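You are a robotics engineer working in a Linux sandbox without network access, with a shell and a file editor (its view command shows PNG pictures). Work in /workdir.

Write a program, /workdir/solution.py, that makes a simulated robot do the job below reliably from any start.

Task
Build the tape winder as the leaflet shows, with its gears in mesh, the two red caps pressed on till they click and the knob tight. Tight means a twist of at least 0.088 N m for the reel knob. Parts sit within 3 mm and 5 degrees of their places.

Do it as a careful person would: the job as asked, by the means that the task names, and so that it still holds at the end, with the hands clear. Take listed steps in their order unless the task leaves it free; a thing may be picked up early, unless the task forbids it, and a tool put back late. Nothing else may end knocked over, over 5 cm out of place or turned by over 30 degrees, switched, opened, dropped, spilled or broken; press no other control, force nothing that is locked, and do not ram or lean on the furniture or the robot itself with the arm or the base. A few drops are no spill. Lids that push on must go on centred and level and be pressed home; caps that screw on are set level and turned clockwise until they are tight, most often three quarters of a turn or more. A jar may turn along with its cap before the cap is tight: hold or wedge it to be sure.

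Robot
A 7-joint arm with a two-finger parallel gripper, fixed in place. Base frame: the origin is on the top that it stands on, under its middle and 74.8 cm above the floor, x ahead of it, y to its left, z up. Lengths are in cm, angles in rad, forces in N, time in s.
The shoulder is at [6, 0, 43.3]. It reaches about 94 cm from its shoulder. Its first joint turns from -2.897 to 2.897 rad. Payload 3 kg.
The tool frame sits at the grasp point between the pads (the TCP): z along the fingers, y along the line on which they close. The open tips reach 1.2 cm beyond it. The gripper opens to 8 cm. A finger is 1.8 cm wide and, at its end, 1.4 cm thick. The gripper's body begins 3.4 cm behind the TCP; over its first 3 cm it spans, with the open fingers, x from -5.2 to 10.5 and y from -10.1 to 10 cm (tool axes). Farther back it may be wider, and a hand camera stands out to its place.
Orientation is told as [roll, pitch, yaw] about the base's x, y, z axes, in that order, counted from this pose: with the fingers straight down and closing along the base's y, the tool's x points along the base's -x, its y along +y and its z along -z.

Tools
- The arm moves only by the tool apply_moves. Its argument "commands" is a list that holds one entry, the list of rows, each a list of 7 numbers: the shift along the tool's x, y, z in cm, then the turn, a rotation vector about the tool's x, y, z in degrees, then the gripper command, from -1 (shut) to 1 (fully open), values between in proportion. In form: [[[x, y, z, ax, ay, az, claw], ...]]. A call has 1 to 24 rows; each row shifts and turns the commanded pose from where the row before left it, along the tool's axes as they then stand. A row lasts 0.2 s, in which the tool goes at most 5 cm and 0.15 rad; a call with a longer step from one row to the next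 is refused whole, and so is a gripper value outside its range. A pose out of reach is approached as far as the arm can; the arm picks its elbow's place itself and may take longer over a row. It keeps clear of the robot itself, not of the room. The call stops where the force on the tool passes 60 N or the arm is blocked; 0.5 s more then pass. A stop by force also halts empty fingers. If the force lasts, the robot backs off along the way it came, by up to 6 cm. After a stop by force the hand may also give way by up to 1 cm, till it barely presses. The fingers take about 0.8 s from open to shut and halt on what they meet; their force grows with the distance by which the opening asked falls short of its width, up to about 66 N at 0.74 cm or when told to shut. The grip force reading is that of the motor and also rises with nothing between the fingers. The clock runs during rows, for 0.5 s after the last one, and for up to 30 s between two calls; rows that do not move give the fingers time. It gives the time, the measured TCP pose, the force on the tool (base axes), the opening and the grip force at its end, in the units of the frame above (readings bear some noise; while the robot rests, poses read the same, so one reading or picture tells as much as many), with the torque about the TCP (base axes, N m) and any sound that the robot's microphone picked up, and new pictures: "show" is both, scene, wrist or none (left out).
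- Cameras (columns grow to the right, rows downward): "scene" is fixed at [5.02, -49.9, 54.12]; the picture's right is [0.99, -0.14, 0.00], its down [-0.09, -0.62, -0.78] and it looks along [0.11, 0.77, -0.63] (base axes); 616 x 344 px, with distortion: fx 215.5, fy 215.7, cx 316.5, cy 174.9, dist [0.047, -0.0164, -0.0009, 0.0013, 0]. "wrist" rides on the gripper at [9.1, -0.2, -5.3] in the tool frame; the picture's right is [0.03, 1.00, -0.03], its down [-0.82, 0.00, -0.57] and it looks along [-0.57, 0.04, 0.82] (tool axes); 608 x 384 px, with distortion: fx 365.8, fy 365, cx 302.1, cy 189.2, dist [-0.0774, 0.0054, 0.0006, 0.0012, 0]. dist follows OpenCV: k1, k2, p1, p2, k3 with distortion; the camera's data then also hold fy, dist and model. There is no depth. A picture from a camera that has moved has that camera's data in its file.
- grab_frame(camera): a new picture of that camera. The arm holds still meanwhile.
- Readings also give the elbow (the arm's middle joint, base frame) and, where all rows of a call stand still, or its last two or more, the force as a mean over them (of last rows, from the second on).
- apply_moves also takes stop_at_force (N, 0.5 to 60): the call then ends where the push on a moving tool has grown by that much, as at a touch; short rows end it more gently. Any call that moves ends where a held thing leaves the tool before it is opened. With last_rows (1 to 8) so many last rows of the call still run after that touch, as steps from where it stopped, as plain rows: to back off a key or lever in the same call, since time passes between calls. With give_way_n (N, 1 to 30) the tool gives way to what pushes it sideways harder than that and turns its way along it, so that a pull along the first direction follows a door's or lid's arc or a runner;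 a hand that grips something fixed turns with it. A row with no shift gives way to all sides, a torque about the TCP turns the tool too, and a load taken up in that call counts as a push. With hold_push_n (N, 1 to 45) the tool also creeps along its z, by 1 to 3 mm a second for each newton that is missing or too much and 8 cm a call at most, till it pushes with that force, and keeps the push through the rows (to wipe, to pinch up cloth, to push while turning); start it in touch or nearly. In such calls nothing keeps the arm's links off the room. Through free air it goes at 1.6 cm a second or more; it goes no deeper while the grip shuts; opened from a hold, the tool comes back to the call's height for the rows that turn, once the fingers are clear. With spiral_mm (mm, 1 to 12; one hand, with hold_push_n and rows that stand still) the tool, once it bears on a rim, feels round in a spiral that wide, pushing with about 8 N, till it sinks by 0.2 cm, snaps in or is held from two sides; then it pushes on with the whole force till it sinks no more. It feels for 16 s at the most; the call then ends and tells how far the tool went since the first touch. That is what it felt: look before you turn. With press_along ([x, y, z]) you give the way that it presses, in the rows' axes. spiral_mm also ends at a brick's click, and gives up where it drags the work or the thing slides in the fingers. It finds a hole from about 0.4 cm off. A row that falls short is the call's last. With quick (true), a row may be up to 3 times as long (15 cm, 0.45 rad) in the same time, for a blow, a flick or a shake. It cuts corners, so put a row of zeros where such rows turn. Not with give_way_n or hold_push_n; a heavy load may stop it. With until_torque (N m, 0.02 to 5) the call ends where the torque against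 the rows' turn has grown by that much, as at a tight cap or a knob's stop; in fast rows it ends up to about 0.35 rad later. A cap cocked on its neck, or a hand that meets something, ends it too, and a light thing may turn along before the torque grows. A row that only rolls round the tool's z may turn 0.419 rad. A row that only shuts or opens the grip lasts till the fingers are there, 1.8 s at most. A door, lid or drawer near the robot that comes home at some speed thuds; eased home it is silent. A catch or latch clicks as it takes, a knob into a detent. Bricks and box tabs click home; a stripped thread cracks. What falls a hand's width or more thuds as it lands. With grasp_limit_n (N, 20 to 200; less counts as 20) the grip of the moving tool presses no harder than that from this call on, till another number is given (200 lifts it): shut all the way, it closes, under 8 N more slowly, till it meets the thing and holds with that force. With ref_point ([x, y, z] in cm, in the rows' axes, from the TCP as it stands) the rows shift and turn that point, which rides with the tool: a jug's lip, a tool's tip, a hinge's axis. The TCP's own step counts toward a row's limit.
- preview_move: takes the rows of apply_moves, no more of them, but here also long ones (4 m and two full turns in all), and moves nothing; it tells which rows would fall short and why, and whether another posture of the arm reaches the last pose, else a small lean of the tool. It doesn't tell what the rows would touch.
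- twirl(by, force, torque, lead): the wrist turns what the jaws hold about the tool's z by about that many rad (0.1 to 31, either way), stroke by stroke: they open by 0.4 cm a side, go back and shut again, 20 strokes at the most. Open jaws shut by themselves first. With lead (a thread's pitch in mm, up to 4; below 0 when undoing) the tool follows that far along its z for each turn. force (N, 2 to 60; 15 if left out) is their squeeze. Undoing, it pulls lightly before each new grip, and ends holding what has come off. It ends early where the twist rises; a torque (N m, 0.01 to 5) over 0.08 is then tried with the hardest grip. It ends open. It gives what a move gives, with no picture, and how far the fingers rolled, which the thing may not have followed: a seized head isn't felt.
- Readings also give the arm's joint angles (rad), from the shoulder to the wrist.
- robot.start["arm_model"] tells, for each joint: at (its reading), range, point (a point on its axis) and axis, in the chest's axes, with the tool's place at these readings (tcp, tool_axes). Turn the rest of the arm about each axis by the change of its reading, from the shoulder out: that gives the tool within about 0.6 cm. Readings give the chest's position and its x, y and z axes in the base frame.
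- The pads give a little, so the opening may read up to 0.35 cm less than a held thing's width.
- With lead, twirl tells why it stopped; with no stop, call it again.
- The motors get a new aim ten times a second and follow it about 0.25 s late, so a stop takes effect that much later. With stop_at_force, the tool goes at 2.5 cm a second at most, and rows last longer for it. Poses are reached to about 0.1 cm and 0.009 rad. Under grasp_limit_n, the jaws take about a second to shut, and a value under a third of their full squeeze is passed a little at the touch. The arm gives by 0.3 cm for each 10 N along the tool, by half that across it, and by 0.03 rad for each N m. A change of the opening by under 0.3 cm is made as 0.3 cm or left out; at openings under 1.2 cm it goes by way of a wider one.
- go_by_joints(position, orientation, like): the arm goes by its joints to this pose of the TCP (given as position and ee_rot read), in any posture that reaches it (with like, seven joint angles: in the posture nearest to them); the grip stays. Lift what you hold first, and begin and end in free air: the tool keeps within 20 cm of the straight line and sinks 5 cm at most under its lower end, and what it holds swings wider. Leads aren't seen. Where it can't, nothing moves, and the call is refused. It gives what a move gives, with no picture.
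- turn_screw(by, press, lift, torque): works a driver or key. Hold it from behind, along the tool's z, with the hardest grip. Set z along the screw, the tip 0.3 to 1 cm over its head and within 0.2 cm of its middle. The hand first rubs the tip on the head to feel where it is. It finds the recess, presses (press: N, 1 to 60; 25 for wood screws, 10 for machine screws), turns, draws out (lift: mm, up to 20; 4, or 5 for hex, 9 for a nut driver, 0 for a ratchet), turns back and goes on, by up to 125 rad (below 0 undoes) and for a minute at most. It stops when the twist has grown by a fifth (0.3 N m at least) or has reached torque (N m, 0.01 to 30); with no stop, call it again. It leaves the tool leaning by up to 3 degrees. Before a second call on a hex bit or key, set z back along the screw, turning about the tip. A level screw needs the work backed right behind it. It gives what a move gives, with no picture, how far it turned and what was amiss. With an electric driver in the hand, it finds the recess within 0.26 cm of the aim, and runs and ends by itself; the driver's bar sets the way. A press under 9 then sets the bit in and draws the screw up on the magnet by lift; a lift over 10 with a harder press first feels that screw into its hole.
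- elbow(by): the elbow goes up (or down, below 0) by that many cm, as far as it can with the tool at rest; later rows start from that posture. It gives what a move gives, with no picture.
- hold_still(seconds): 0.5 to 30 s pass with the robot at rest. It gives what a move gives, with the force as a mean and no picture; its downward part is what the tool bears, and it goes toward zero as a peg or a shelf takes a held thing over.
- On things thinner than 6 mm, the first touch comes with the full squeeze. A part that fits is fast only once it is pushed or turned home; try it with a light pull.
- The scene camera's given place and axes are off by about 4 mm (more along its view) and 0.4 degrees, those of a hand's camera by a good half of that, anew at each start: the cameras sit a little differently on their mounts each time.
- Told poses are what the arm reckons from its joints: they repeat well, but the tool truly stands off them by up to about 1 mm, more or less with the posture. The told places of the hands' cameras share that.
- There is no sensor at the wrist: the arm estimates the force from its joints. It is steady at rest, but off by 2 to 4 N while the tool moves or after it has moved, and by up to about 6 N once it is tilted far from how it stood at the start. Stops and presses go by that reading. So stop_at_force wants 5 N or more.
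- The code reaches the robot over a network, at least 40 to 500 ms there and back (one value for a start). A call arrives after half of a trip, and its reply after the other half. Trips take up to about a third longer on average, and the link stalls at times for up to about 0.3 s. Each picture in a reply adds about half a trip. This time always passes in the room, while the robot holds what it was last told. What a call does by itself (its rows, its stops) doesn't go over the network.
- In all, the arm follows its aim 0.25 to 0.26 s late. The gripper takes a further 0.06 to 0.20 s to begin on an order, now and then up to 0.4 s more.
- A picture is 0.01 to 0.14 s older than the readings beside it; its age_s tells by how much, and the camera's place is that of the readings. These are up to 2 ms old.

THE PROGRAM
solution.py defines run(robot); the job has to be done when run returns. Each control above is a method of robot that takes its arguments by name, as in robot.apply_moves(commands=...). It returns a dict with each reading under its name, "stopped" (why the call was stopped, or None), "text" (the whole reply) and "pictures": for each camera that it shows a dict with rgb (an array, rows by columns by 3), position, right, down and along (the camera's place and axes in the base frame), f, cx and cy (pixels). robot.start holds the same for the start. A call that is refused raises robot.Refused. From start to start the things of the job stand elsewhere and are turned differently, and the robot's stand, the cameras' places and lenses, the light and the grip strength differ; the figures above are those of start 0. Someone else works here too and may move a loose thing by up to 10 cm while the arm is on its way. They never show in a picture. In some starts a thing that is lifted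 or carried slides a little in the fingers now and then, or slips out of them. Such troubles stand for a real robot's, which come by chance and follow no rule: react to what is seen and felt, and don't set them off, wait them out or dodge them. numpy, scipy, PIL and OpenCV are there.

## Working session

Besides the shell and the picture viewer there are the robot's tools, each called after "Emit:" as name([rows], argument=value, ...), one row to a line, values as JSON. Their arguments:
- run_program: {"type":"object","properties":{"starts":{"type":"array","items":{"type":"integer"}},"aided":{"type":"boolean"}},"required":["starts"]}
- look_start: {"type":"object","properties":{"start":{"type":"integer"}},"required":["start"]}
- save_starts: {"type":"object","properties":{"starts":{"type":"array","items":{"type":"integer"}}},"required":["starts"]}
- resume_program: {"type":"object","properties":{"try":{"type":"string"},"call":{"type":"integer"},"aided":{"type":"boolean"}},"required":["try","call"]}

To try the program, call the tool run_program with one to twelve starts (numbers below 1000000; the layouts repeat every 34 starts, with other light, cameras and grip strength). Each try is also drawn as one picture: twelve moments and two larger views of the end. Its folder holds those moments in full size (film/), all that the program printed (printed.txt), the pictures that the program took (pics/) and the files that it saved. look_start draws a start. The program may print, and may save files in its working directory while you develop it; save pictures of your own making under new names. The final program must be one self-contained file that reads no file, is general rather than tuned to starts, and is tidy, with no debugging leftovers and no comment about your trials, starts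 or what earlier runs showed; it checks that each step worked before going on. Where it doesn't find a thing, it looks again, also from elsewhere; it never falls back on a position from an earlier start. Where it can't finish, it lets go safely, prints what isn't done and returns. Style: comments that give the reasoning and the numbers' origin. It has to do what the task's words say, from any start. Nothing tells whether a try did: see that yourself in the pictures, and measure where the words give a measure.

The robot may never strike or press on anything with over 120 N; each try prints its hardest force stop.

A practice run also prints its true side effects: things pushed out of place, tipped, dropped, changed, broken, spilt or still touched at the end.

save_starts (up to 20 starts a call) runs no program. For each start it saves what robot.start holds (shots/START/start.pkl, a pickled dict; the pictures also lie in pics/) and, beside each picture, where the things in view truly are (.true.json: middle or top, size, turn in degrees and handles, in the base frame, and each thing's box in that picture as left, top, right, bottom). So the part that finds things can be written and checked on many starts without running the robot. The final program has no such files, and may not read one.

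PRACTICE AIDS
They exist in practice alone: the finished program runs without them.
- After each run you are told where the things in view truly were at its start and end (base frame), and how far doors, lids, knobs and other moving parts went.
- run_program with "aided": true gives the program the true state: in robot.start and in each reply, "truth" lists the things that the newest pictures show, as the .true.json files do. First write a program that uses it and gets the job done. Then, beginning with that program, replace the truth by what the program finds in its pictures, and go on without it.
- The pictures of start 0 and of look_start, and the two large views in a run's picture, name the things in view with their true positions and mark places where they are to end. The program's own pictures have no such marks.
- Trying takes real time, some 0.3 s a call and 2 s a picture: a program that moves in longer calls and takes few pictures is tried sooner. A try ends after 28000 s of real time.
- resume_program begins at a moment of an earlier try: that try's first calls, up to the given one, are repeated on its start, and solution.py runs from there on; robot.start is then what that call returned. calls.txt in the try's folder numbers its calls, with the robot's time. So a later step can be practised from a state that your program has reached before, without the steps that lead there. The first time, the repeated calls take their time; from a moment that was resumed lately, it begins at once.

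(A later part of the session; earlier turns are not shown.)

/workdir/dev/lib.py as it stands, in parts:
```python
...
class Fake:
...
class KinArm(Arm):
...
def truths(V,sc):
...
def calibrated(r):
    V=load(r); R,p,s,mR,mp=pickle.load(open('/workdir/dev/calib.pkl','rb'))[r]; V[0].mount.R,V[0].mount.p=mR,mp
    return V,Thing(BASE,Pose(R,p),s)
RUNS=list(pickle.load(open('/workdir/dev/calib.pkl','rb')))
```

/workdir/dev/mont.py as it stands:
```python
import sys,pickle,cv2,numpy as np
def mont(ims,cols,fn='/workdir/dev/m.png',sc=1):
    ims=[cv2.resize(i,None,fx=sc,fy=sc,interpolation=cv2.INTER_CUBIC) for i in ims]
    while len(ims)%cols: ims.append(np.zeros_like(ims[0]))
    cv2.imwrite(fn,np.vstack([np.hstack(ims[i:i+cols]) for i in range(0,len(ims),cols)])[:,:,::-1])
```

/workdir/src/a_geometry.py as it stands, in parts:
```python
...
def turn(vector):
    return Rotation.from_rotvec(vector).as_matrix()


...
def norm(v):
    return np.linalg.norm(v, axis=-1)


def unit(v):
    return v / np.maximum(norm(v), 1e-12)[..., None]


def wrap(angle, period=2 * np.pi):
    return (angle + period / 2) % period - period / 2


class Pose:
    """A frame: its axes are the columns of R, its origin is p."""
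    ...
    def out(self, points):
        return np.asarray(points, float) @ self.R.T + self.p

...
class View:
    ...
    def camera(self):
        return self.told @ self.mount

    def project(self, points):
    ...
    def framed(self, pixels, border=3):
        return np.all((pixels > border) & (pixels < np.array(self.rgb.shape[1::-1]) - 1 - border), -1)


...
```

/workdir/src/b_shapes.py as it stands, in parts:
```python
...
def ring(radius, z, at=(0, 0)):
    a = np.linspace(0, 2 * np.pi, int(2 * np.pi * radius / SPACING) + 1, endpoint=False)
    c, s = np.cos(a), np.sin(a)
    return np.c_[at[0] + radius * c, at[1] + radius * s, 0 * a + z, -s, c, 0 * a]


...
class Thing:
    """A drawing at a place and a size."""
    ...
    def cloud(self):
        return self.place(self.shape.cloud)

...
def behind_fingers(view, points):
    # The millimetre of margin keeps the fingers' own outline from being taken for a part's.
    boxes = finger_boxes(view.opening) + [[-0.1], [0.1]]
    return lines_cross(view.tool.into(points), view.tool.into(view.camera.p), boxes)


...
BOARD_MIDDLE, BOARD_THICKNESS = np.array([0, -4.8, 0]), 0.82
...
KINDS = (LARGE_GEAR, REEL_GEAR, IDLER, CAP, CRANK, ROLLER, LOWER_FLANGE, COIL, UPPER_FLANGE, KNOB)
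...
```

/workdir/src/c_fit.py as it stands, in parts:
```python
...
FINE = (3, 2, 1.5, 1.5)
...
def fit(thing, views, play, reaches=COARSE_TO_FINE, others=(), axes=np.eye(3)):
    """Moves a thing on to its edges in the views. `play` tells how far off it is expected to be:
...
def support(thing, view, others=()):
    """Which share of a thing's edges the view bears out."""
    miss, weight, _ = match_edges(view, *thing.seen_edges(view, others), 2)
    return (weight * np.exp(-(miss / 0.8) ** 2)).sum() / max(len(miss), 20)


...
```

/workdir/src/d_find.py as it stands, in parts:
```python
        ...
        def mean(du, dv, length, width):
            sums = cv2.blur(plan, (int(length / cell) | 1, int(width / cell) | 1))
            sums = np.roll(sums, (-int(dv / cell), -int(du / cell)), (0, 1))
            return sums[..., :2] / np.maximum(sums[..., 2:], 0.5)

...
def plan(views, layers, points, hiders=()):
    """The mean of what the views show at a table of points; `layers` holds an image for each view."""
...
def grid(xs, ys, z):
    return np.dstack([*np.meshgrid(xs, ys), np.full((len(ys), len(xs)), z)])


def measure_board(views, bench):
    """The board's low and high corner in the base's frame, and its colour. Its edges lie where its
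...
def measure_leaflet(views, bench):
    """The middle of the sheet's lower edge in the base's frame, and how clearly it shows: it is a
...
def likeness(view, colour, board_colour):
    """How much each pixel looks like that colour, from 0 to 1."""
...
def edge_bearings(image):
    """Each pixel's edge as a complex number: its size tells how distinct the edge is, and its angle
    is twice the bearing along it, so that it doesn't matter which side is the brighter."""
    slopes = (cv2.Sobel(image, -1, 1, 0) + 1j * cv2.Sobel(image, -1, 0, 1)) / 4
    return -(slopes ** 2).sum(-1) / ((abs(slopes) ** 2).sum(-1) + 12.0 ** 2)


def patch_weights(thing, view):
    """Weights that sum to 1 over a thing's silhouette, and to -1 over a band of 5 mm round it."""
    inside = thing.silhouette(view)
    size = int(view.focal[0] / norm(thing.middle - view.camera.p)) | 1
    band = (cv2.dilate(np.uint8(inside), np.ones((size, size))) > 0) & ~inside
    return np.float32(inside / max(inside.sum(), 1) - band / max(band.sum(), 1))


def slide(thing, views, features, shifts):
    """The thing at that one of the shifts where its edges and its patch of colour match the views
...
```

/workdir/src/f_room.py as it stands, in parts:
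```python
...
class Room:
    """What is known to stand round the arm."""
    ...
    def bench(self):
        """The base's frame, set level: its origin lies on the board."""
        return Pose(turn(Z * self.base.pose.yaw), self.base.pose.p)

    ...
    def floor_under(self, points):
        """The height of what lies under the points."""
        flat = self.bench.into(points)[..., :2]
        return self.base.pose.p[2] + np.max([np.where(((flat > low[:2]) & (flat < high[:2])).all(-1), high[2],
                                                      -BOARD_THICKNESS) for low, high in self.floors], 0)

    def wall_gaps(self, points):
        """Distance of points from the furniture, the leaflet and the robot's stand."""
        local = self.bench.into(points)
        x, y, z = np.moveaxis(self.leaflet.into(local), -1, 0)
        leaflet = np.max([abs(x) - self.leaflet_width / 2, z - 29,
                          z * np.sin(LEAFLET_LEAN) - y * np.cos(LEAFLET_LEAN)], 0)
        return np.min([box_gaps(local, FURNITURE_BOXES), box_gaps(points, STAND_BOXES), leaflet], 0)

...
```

```bash
cd /workdir && cat > src/g_parts.py <<'E'
class Finder:
    """Finds and measures the loose parts."""

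    def __init__(self, room, board_colour):
        self.room, self.board_colour = room, board_colour

    def rating(self, kind, thing, views, others=()):
        """How well a thing's edges, and how well its patch of colour are borne out."""
        return np.mean([(support(thing, view, others),
                         (patch_weights(thing, view) * likeness(view, kind.colour, self.board_colour)).sum())
                        for view in views], 0)

    def spots(self, kind, views):
        """The places with a patch of the kind's colour and size, the likeliest first."""
        room, cell = self.room, 0.4
        points = room.bench.out(grid(np.arange(-44, 46, cell), np.arange(-26, 24, cell), 0))
        points[..., 2] = room.floor_under(points) + 0.8
        layers = [likeness(view, kind.colour, self.board_colour) for view in views]
        like = plan(views, layers, points, room.mounted.values())[0][..., 0]
        size = kind.shape.radius / cell
        score = cv2.GaussianBlur(like, (0, 0), 0.5 * size) - 1.3 * cv2.GaussianBlur(like, (0, 0), 1.3 * size)
        peaks = (score == cv2.dilate(score, np.ones((7, 7)))) & (score > 0.05) & (room.wall_gaps(points) > 0.5)
        return points[peaks][np.argsort(-score[peaks])]

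    def search(self, kind, views, spot, reach=1.3):
        """The likeliest pose of such a part near the spot, and its rating."""
        room = self.room
        features = []
        for view in views:
            edges = edge_bearings(view.image)
            features.append(np.float32(np.dstack([edges.real, edges.imag,
                                                  likeness(view, kind.colour, self.board_colour)])))
        # Near an edge it may lie on either level, or tilted from the one to the other.
        around = ring(kind.shape.radius + 0.8, 0)[:, :3]
        floors = room.floor_under(spot + around)
        downhill = np.cross(unit((floors - floors.mean()) @ around), Z)
        tilts = (0, 0.2, 0.4) if np.ptp(floors) > 0.1 else (0,)
        steps = np.arange(-reach, reach, 0.06)
        shifts = np.vstack([grid(steps, steps, z).reshape(-1, 3)
                            for z in np.arange(floors.min(), floors.max() + 0.1, BOARD_THICKNESS / 3)])
        spins = np.arange(0, np.radians(kind.period) or 1e-3, 0.25 / kind.shape.radius)
        tries = []
        for tilt, spin in itertools.product(tilts, spins):
            thing = Thing(kind.shape, Pose(turn(tilt * downhill) @ turn(Z * spin)), room.base.scale)
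            thing.pose.p += [*(spot - thing.middle)[:2], -thing.cloud[:, 2].min()]
            tries.append(slide(thing, views, features, shifts))
        lean = 0.15 if len(tilts) > 1 else 0.01
        fits = [fit(thing, views, (0.3, 0.3, 0.02 + lean, lean, lean, 0.2), FINE)
                for _, thing in sorted(tries, key=lambda t: -t[0])[:4]]
        return max(((self.rating(kind, thing, views), thing) for thing in fits), key=lambda t: t[0] @ [1, 0.5])


def best_views(views, spot, count=3):
    """The views that show a spot whole and from nearest."""
    around = spot + 2 * np.vstack([np.eye(3), -np.eye(3)[:2]])
    def demerit(view):
        hidden = ~view.framed(view.project(around)) | behind_fingers(view, around)
        return 100 * hidden.sum() + norm(view.camera.p - spot)
    views = sorted(views, key=demerit)[:count]
    return [view for view in views if demerit(view) < demerit(views[0]) + 60]


E
cd dev; cat > t6.py <<'E'
from lib import *
def setup(r):
    V,b=calibrated(r); n=int(r.split('start')[1]); room=Room(KinArm(Fake(n)),b); V=V[:12]
    room.board,col=measure_board(V,room.bench); room.leaflet=measure_leaflet(V,room.bench)[1]; room.leaflet_width=50
    return V,room,Finder(room,col)
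if __name__=='__main__':
  ims=[]
  for r in RUNS[int(sys.argv[1])::2]:
    V,room,F=setup(r); S=V[:6]; T=truths(S,room.base.scale); t0=time.time(); print(r)
    for k in KINDS:
        txt=''
        sp=F.spots(k,S)
        for spot in sp[:5]:
            vs=best_views(S,spot); q,t=F.search(k,vs,spot)
            kk,tt,raw=min(T,key=lambda x:norm(x[1].middle-t.middle)); d=norm(tt.middle-t.middle)
            if kk is k and d<2: txt+=' [%.2f %.2f n%d d%.1f y%.0f t%.0f/%d]'%(*q,len(vs),d*10,wrap(np.degrees(t.pose.yaw)-raw['yaw'],k.period or 1e-3),np.degrees(t.pose.tilt),raw['tilt'])
            else: txt+=' (%s %.2f %.2f)'%(kk.name.split()[-1] if d<3 else '-',*q)
        print('  ',k.name[:7],len(sp),txt)
    print('%.0fs'%(time.time()-t0))
E
export OMP_NUM_THREADS=1; python3 t6.py 0 > o0.txt 2>&1 & python3 t6.py 1 > o1.txt 2>&1; wait; cat o0.txt o1.txt
```

```text
008_start1
   large g 15  [0.54 0.67 n2 d1.1 y-0 t0/0] (- 0.06 0.25) (- 0.04 0.28) (- 0.10 0.20) (- 0.06 0.09)
   reel ge 1  [0.49 0.84 n3 d1.0 y-0 t0/0]
   idler g 6  [0.56 0.88 n2 d0.3 y-0 t1/0] (roller 0.08 0.54) (flange 0.10 0.40) (coil 0.09 0.33) (flange 0.12 0.32)
   red cap 5  [0.73 0.93 n3 d1.5 y-0 t0/0] [0.75 0.93 n3 d1.6 y0 t0/0] (flange 0.50 0.23) (flange 0.15 0.06) (gear 0.16 0.02)
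   crank 17  [0.51 0.64 n3 d1.7 y0 t0/0] (- 0.17 0.43) (knob 0.17 0.46) (coil 0.12 0.38) (- 0.26 0.23)
   guide r 8  [0.64 0.94 n3 d0.8 y0 t0/0] (gear 0.16 0.44) (gear 0.15 0.45) (coil 0.16 0.21) (flange 0.12 0.43)
   lower f 6  [0.72 0.87 n1 d2.5 y-1 t1/0] (roller 0.11 0.21) (coil 0.23 0.20) (cap 0.10 0.11) (cap 0.07 0.11)
   tape co 17  (crank 0.11 0.53) (- 0.06 0.36) (knob 0.18 0.37) [0.75 0.45 n3 d0.3 y-0 t0/0] (- 0.10 0.15)
   upper f 1  [0.78 0.97 n2 d0.6 y-0 t0/0]
   reel kn 31  [0.56 0.50 n3 d1.5 y-0 t0/0] (- 0.22 0.46) (crank 0.30 0.41) (crank 0.16 0.46) (- 0.09 0.28)
18s
011_start5
   large g 9  [0.56 0.67 n3 d0.3 y0 t0/0] (- 0.06 0.19) (- 0.07 0.17) (- 0.07 0.18) (- 0.08 0.08)
   reel ge 1  [0.52 0.86 n2 d0.6 y1 t0/0]
   idler g 5  [0.64 0.89 n3 d0.4 y-0 t0/0] (roller 0.23 0.60) (coil 0.14 0.46) (flange 0.12 0.41) (- 0.11 0.18)
   red cap 5  [0.78 0.94 n3 d1.1 y0 t0/0] [0.81 0.95 n3 d1.4 y0 t0/0] (roller 0.37 0.11) (coil 0.40 0.08) (flange 0.18 0.09)
   crank 12  [0.59 0.80 n3 d1.1 y1 t0/0] (knob 0.24 0.44) (- 0.20 0.43) (coil 0.21 0.54) (- 0.27 0.30)
   guide r 8  [0.59 0.94 n1 d2.9 y0 t1/0] (coil 0.28 0.39) (gear 0.14 0.40) (flange 0.16 0.34) (flange 0.20 0.20)
   lower f 6  [0.72 0.88 n3 d0.2 y-0 t13/13] (gear 0.10 0.37) (roller 0.20 0.31) (coil 0.35 0.20) (cap 0.10 0.10)
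   tape co 13  (crank 0.12 0.51) (knob 0.25 0.40) (- 0.13 0.41) [0.80 0.40 n1 d1.5 y0 t24/24] (- 0.12 0.27)
   upper f 1  [0.75 0.98 n3 d1.2 y0 t0/0]
   reel kn 33  [0.59 0.64 n3 d1.3 y0 t0/0] (crank 0.39 0.61) (crank 0.15 0.43) (- 0.10 0.30) (- 0.10 0.31)
15s
011_start10
   large g 15  [0.57 0.55 n3 d1.0 y-0 t0/0] (- 0.05 0.35) (- 0.08 0.14) (- 0.06 0.22) (- 0.07 0.47)
   reel ge 2  [0.56 0.80 n3 d1.1 y0 t0/0] (- 0.06 0.00)
   idler g 3  [0.59 0.88 n3 d0.3 y-0 t0/0] (roller 0.14 0.53) (coil 0.12 0.05)
   red cap 10  [0.75 0.92 n3 d1.2 y-0 t0/0] [0.77 0.89 n3 d1.2 y0 t0/0] (coil 0.21 0.16) (flange 0.27 0.27) (roller 0.29 0.04)
   crank 9  (knob 0.20 0.49) [0.60 0.73 n3 d2.1 y1 t0/0] (coil 0.18 0.34) (- 0.27 0.33) (roller 0.15 0.12)
   guide r 6  [0.62 0.94 n2 d1.3 y0 t0/0] (gear 0.16 0.49) (coil 0.21 0.19) (flange 0.15 0.08) (flange 0.34 -0.03)
   lower f 6  [0.80 0.94 n2 d1.4 y0 t0/0] (gear 0.13 0.19) (coil 0.30 0.15) (roller 0.16 0.18) (cap 0.08 0.08)
   tape co 12  (knob 0.20 0.42) (crank 0.18 0.34) [0.83 0.60 n3 d0.9 y0 t0/0] (- 0.10 0.29) (roller 0.12 0.09)
   upper f 1  [0.78 0.83 n2 d1.3 y-0 t17/17]
   reel kn 29  [0.63 0.73 n3 d0.9 y-0 t0/0] (crank 0.50 0.64) (crank 0.18 0.45) (roller 0.28 0.03) (coil 0.20 0.31)
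18s
011_start18
   large g 10  [0.53 0.65 n3 d0.5 y-1 t0/0] (- 0.07 0.38) (- 0.08 0.00) (- 0.07 0.17) (- 0.09 0.08)
   reel ge 1  [0.49 0.84 n2 d0.6 y0 t0/0]
   idler g 4  [0.63 0.87 n2 d1.2 y0 t0/0] (roller 0.08 0.57) (coil 0.14 0.39) (- 0.11 0.07)
   red cap 16  [0.77 0.95 n3 d1.8 y-0 t0/0] [0.70 0.92 n3 d1.4 y-0 t0/0] (- 0.17 0.23) (- 0.20 0.32) (- 0.28 0.21)
   crank 8  (knob 0.24 0.43) [0.57 0.73 n3 d1.2 y-0 t0/0] (coil 0.23 0.44) (gear 0.12 0.16) (- 0.27 0.20)
   guide r 16  [0.65 0.94 n3 d1.4 y-0 t0/0] (coil 0.30 0.17) (gear 0.14 0.51) (gear 0.14 0.52) (- 0.14 0.25)
   lower f 11  [0.76 0.94 n3 d1.0 y-0 t0/0] (- 0.11 0.21) (roller 0.16 0.22) (gear 0.12 0.28) (- 0.11 0.27)
   tape co 11  (knob 0.23 0.40) (crank 0.13 0.32) [0.83 0.50 n1 d0.8 y0 t1/0] (gear 0.12 0.12) (- 0.09 0.16)
   upper f 1  [0.77 0.97 n2 d0.6 y0 t0/0]
   reel kn 31  [0.55 0.68 n2 d1.5 y0 t0/0] (crank 0.33 0.58) (gear 0.16 0.18) (- 0.14 0.24) (crank 0.17 0.32)
18s
011_start23
   large g 8  [0.55 0.63 n3 d1.1 y0 t0/0] (- 0.04 0.29) (- 0.08 0.14) (- 0.07 0.05) (- 0.08 0.08)
   reel ge 1  [0.52 0.83 n3 d1.2 y0 t0/0]
   idler g 6  [0.57 0.89 n2 d0.8 y1 t0/0] (roller 0.09 0.51) (coil 0.23 0.24) (flange 0.12 0.22) (flange 0.10 0.22)
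   red cap 5  [0.74 0.95 n2 d0.3 y-0 t0/0] [0.76 0.93 n3 d0.5 y-0 t0/0] (coil 0.22 0.39) (flange 0.24 0.17) (flange 0.19 0.16)
   crank 13  (coil 0.16 0.62) [0.57 0.70 n2 d0.9 y0 t0/0] (knob 0.20 0.46) (- 0.21 0.63) (- 0.26 0.22)
   guide r 6  (coil 0.24 0.31) [0.68 0.93 n3 d0.8 y0 t0/0] (gear 0.17 0.37) (flange 0.17 0.38) (flange 0.10 0.39)
   lower f 4  [0.78 0.91 n2 d1.0 y-1 t0/0] (gear 0.10 0.37) (roller 0.12 0.21) (coil 0.23 0.20)
   tape co 15  [0.70 0.34 n1 d4.1 y-0 t21/22] (crank 0.17 0.39) (knob 0.20 0.41) (- 0.14 0.36) (- 0.10 0.15)
   upper f 1  [0.69 0.97 n1 d2.7 y-0 t10/11]
   reel kn 32  [0.56 0.64 n3 d0.7 y-0 t0/0] (crank 0.47 0.64) (- 0.28 0.54) (crank 0.19 0.48) (coil 0.20 0.45)
18s
011_start2
   large g 15  [0.49 0.69 n3 d0.4 y-0 t0/0] (- 0.11 0.21) (- 0.06 0.17) (- 0.07 0.00) (- 0.08 0.15)
   reel ge 1  [0.44 0.82 n2 d0.4 y0 t0/0]
   idler g 7  [0.56 0.90 n2 d0.5 y-0 t0/0] (roller 0.11 0.55) (flange 0.10 0.30) (coil 0.10 0.29) (flange 0.14 0.22)
   red cap 22  [0.71 0.90 n3 d0.6 y0 t0/0] [0.75 0.92 n2 d0.7 y0 t2/0] (- 0.20 0.42) (- 0.22 0.14) (- 0.16 0.11)
   crank 12  [0.47 0.56 n2 d1.2 y1 t0/0] (knob 0.16 0.40) (coil 0.22 0.12) (- 0.13 0.30) (gear 0.16 0.22)
   guide r 13  [0.59 0.91 n3 d0.4 y0 t0/0] (gear 0.12 0.49) (coil 0.19 0.21) (- 0.16 0.14) (- 0.15 0.04)
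   lower f 8  [0.69 0.86 n2 d0.8 y0 t0/0] (roller 0.12 0.26) (gear 0.11 0.20) (- 0.16 0.13) (- 0.09 -0.04)
   tape co 16  (knob 0.20 0.40) (crank 0.14 0.32) [0.63 0.29 n3 d0.6 y-0 t0/0] (- 0.11 0.24) (gear 0.13 0.16)
   upper f 1  [0.66 0.98 n1 d0.6 y0 t11/11]
   reel kn 39  [0.56 0.70 n3 d0.8 y0 t0/0] (- 0.18 0.30) (crank 0.30 0.39) (crank 0.17 0.37) (gear 0.11 0.19)
15s
011_start6
   large g 16  [0.56 0.71 n3 d0.4 y0 t0/0] (- 0.06 0.07) (- 0.04 0.17) (- 0.04 0.32) (- 0.07 0.12)
   reel ge 1  [0.51 0.85 n3 d0.4 y-0 t0/0]
   idler g 5  [0.61 0.89 n2 d0.5 y0 t0/0] (roller 0.15 0.54) (coil 0.09 0.34) (coil 0.11 0.25) (flange 0.11 0.07)
   red cap 9  [0.75 0.92 n3 d0.7 y0 t0/0] [0.77 0.92 n2 d0.8 y-0 t0/0] (flange 0.25 0.24) (coil 0.39 -0.01) (flange 0.17 0.27)
   crank 13  [0.53 0.69 n3 d0.9 y-1 t0/0] (knob 0.18 0.46) (coil 0.26 -0.09) (- 0.16 0.29) (- 0.25 0.16)
   guide r 8  [0.64 0.92 n2 d0.5 y-0 t1/0] (gear 0.14 0.40) (flange 0.15 0.31) (flange 0.17 0.26) (coil 0.24 0.21)
   lower f 7  [0.61 0.93 n1 d8.5 y0 t14/14] (roller 0.17 0.24) (cap 0.09 0.13) (cap 0.09 0.12) (coil 0.33 0.17)
   tape co 16  (crank 0.12 0.57) (knob 0.19 0.30) [0.82 0.47 n2 d0.5 y0 t1/0] (- 0.12 0.30) (- 0.08 0.13)
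   upper f 1  [0.80 0.96 n2 d0.7 y0 t0/0]
   reel kn 37  [0.55 0.60 n3 d1.1 y0 t0/0] (crank 0.38 0.56) (- 0.15 0.24) (crank 0.20 0.45) (- 0.18 0.03)
20s
011_start12
   large g 14  [0.58 0.78 n2 d0.7 y0 t0/0] (- 0.13 0.35) (- 0.07 0.00) (- 0.08 0.11) (- 0.08 0.12)
   reel ge 1  [0.47 0.74 n2 d0.7 y-0 t16/16]
   idler g 5  [0.55 0.90 n3 d0.2 y-0 t0/0] (roller 0.11 0.53) (coil 0.09 0.35) (flange 0.10 0.33) (- 0.05 0.03)
   red cap 4  [0.71 0.94 n3 d0.7 y-0 t0/0] [0.69 0.93 n3 d0.6 y-0 t0/0] (flange 0.16 0.20) (coil 0.22 0.00)
   crank 9  (coil 0.16 0.49) (knob 0.19 0.45) [0.52 0.78 n3 d0.8 y0 t0/0] (- 0.24 0.19) (gear 0.20 0.12)
   guide r 9  [0.62 0.94 n3 d0.8 y-0 t0/0] (coil 0.26 0.32) (gear 0.12 0.41) (gear 0.12 0.43) (flange 0.13 0.13)
   lower f 7  [0.76 0.90 n3 d0.6 y0 t0/0] (gear 0.10 0.34) (roller 0.13 0.26) (coil 0.28 0.23) (cap 0.09 0.11)
   tape co 11  (knob 0.19 0.39) [0.72 0.49 n2 d2.1 y-0 t14/14] (crank 0.14 0.32) (- 0.09 0.12) (gear 0.13 0.11)
   upper f 1  [0.79 0.97 n2 d0.7 y0 t0/0]
   reel kn 34  [0.53 0.62 n3 d0.8 y-0 t0/0] (crank 0.38 0.69) (crank 0.20 0.24) (- 0.14 0.23) (coil 0.25 0.33)
20s
011_start22
   large g 13  [0.50 0.74 n3 d1.2 y0 t0/0] (- 0.04 0.19) (- 0.05 0.25) (- 0.05 0.26) (- 0.05 0.16)
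   reel ge 1  [0.43 0.82 n3 d1.3 y1 t0/0]
   idler g 4  [0.63 0.88 n2 d1.3 y0 t1/0] (roller 0.10 0.61) (flange 0.09 0.24) (coil 0.10 0.30)
   red cap 5  [0.74 0.93 n3 d2.1 y-0 t0/0] [0.71 0.93 n3 d2.1 y-0 t0/0] (coil 0.26 0.01) (flange 0.33 0.06) (flange 0.17 0.17)
   crank 12  [0.55 0.84 n3 d2.1 y0 t0/0] (knob 0.23 0.43) (coil 0.13 0.35) (- 0.22 0.43) (- 0.14 0.37)
   guide r 7  [0.56 0.91 n3 d1.5 y-0 t0/0] (gear 0.23 0.46) (coil 0.35 0.34) (flange 0.12 0.40) (flange 0.18 0.11)
   lower f 5  [0.78 0.90 n2 d0.7 y0 t0/0] (gear 0.11 0.34) (coil 0.26 0.22) (roller 0.12 0.14) (- 0.07 -0.00)
   tape co 13  (crank 0.15 0.54) (knob 0.24 0.40) [0.70 0.49 n3 d1.4 y0 t1/0] (- 0.11 0.30) (- 0.10 0.25)
   upper f 1  [0.67 0.95 n2 d5.2 y-0 t1/0]
   reel kn 35  [0.57 0.68 n3 d2.0 y-0 t0/0] (- 0.21 0.40) (crank 0.34 0.62) (- 0.14 0.23) (- 0.16 0.37)
22s
```

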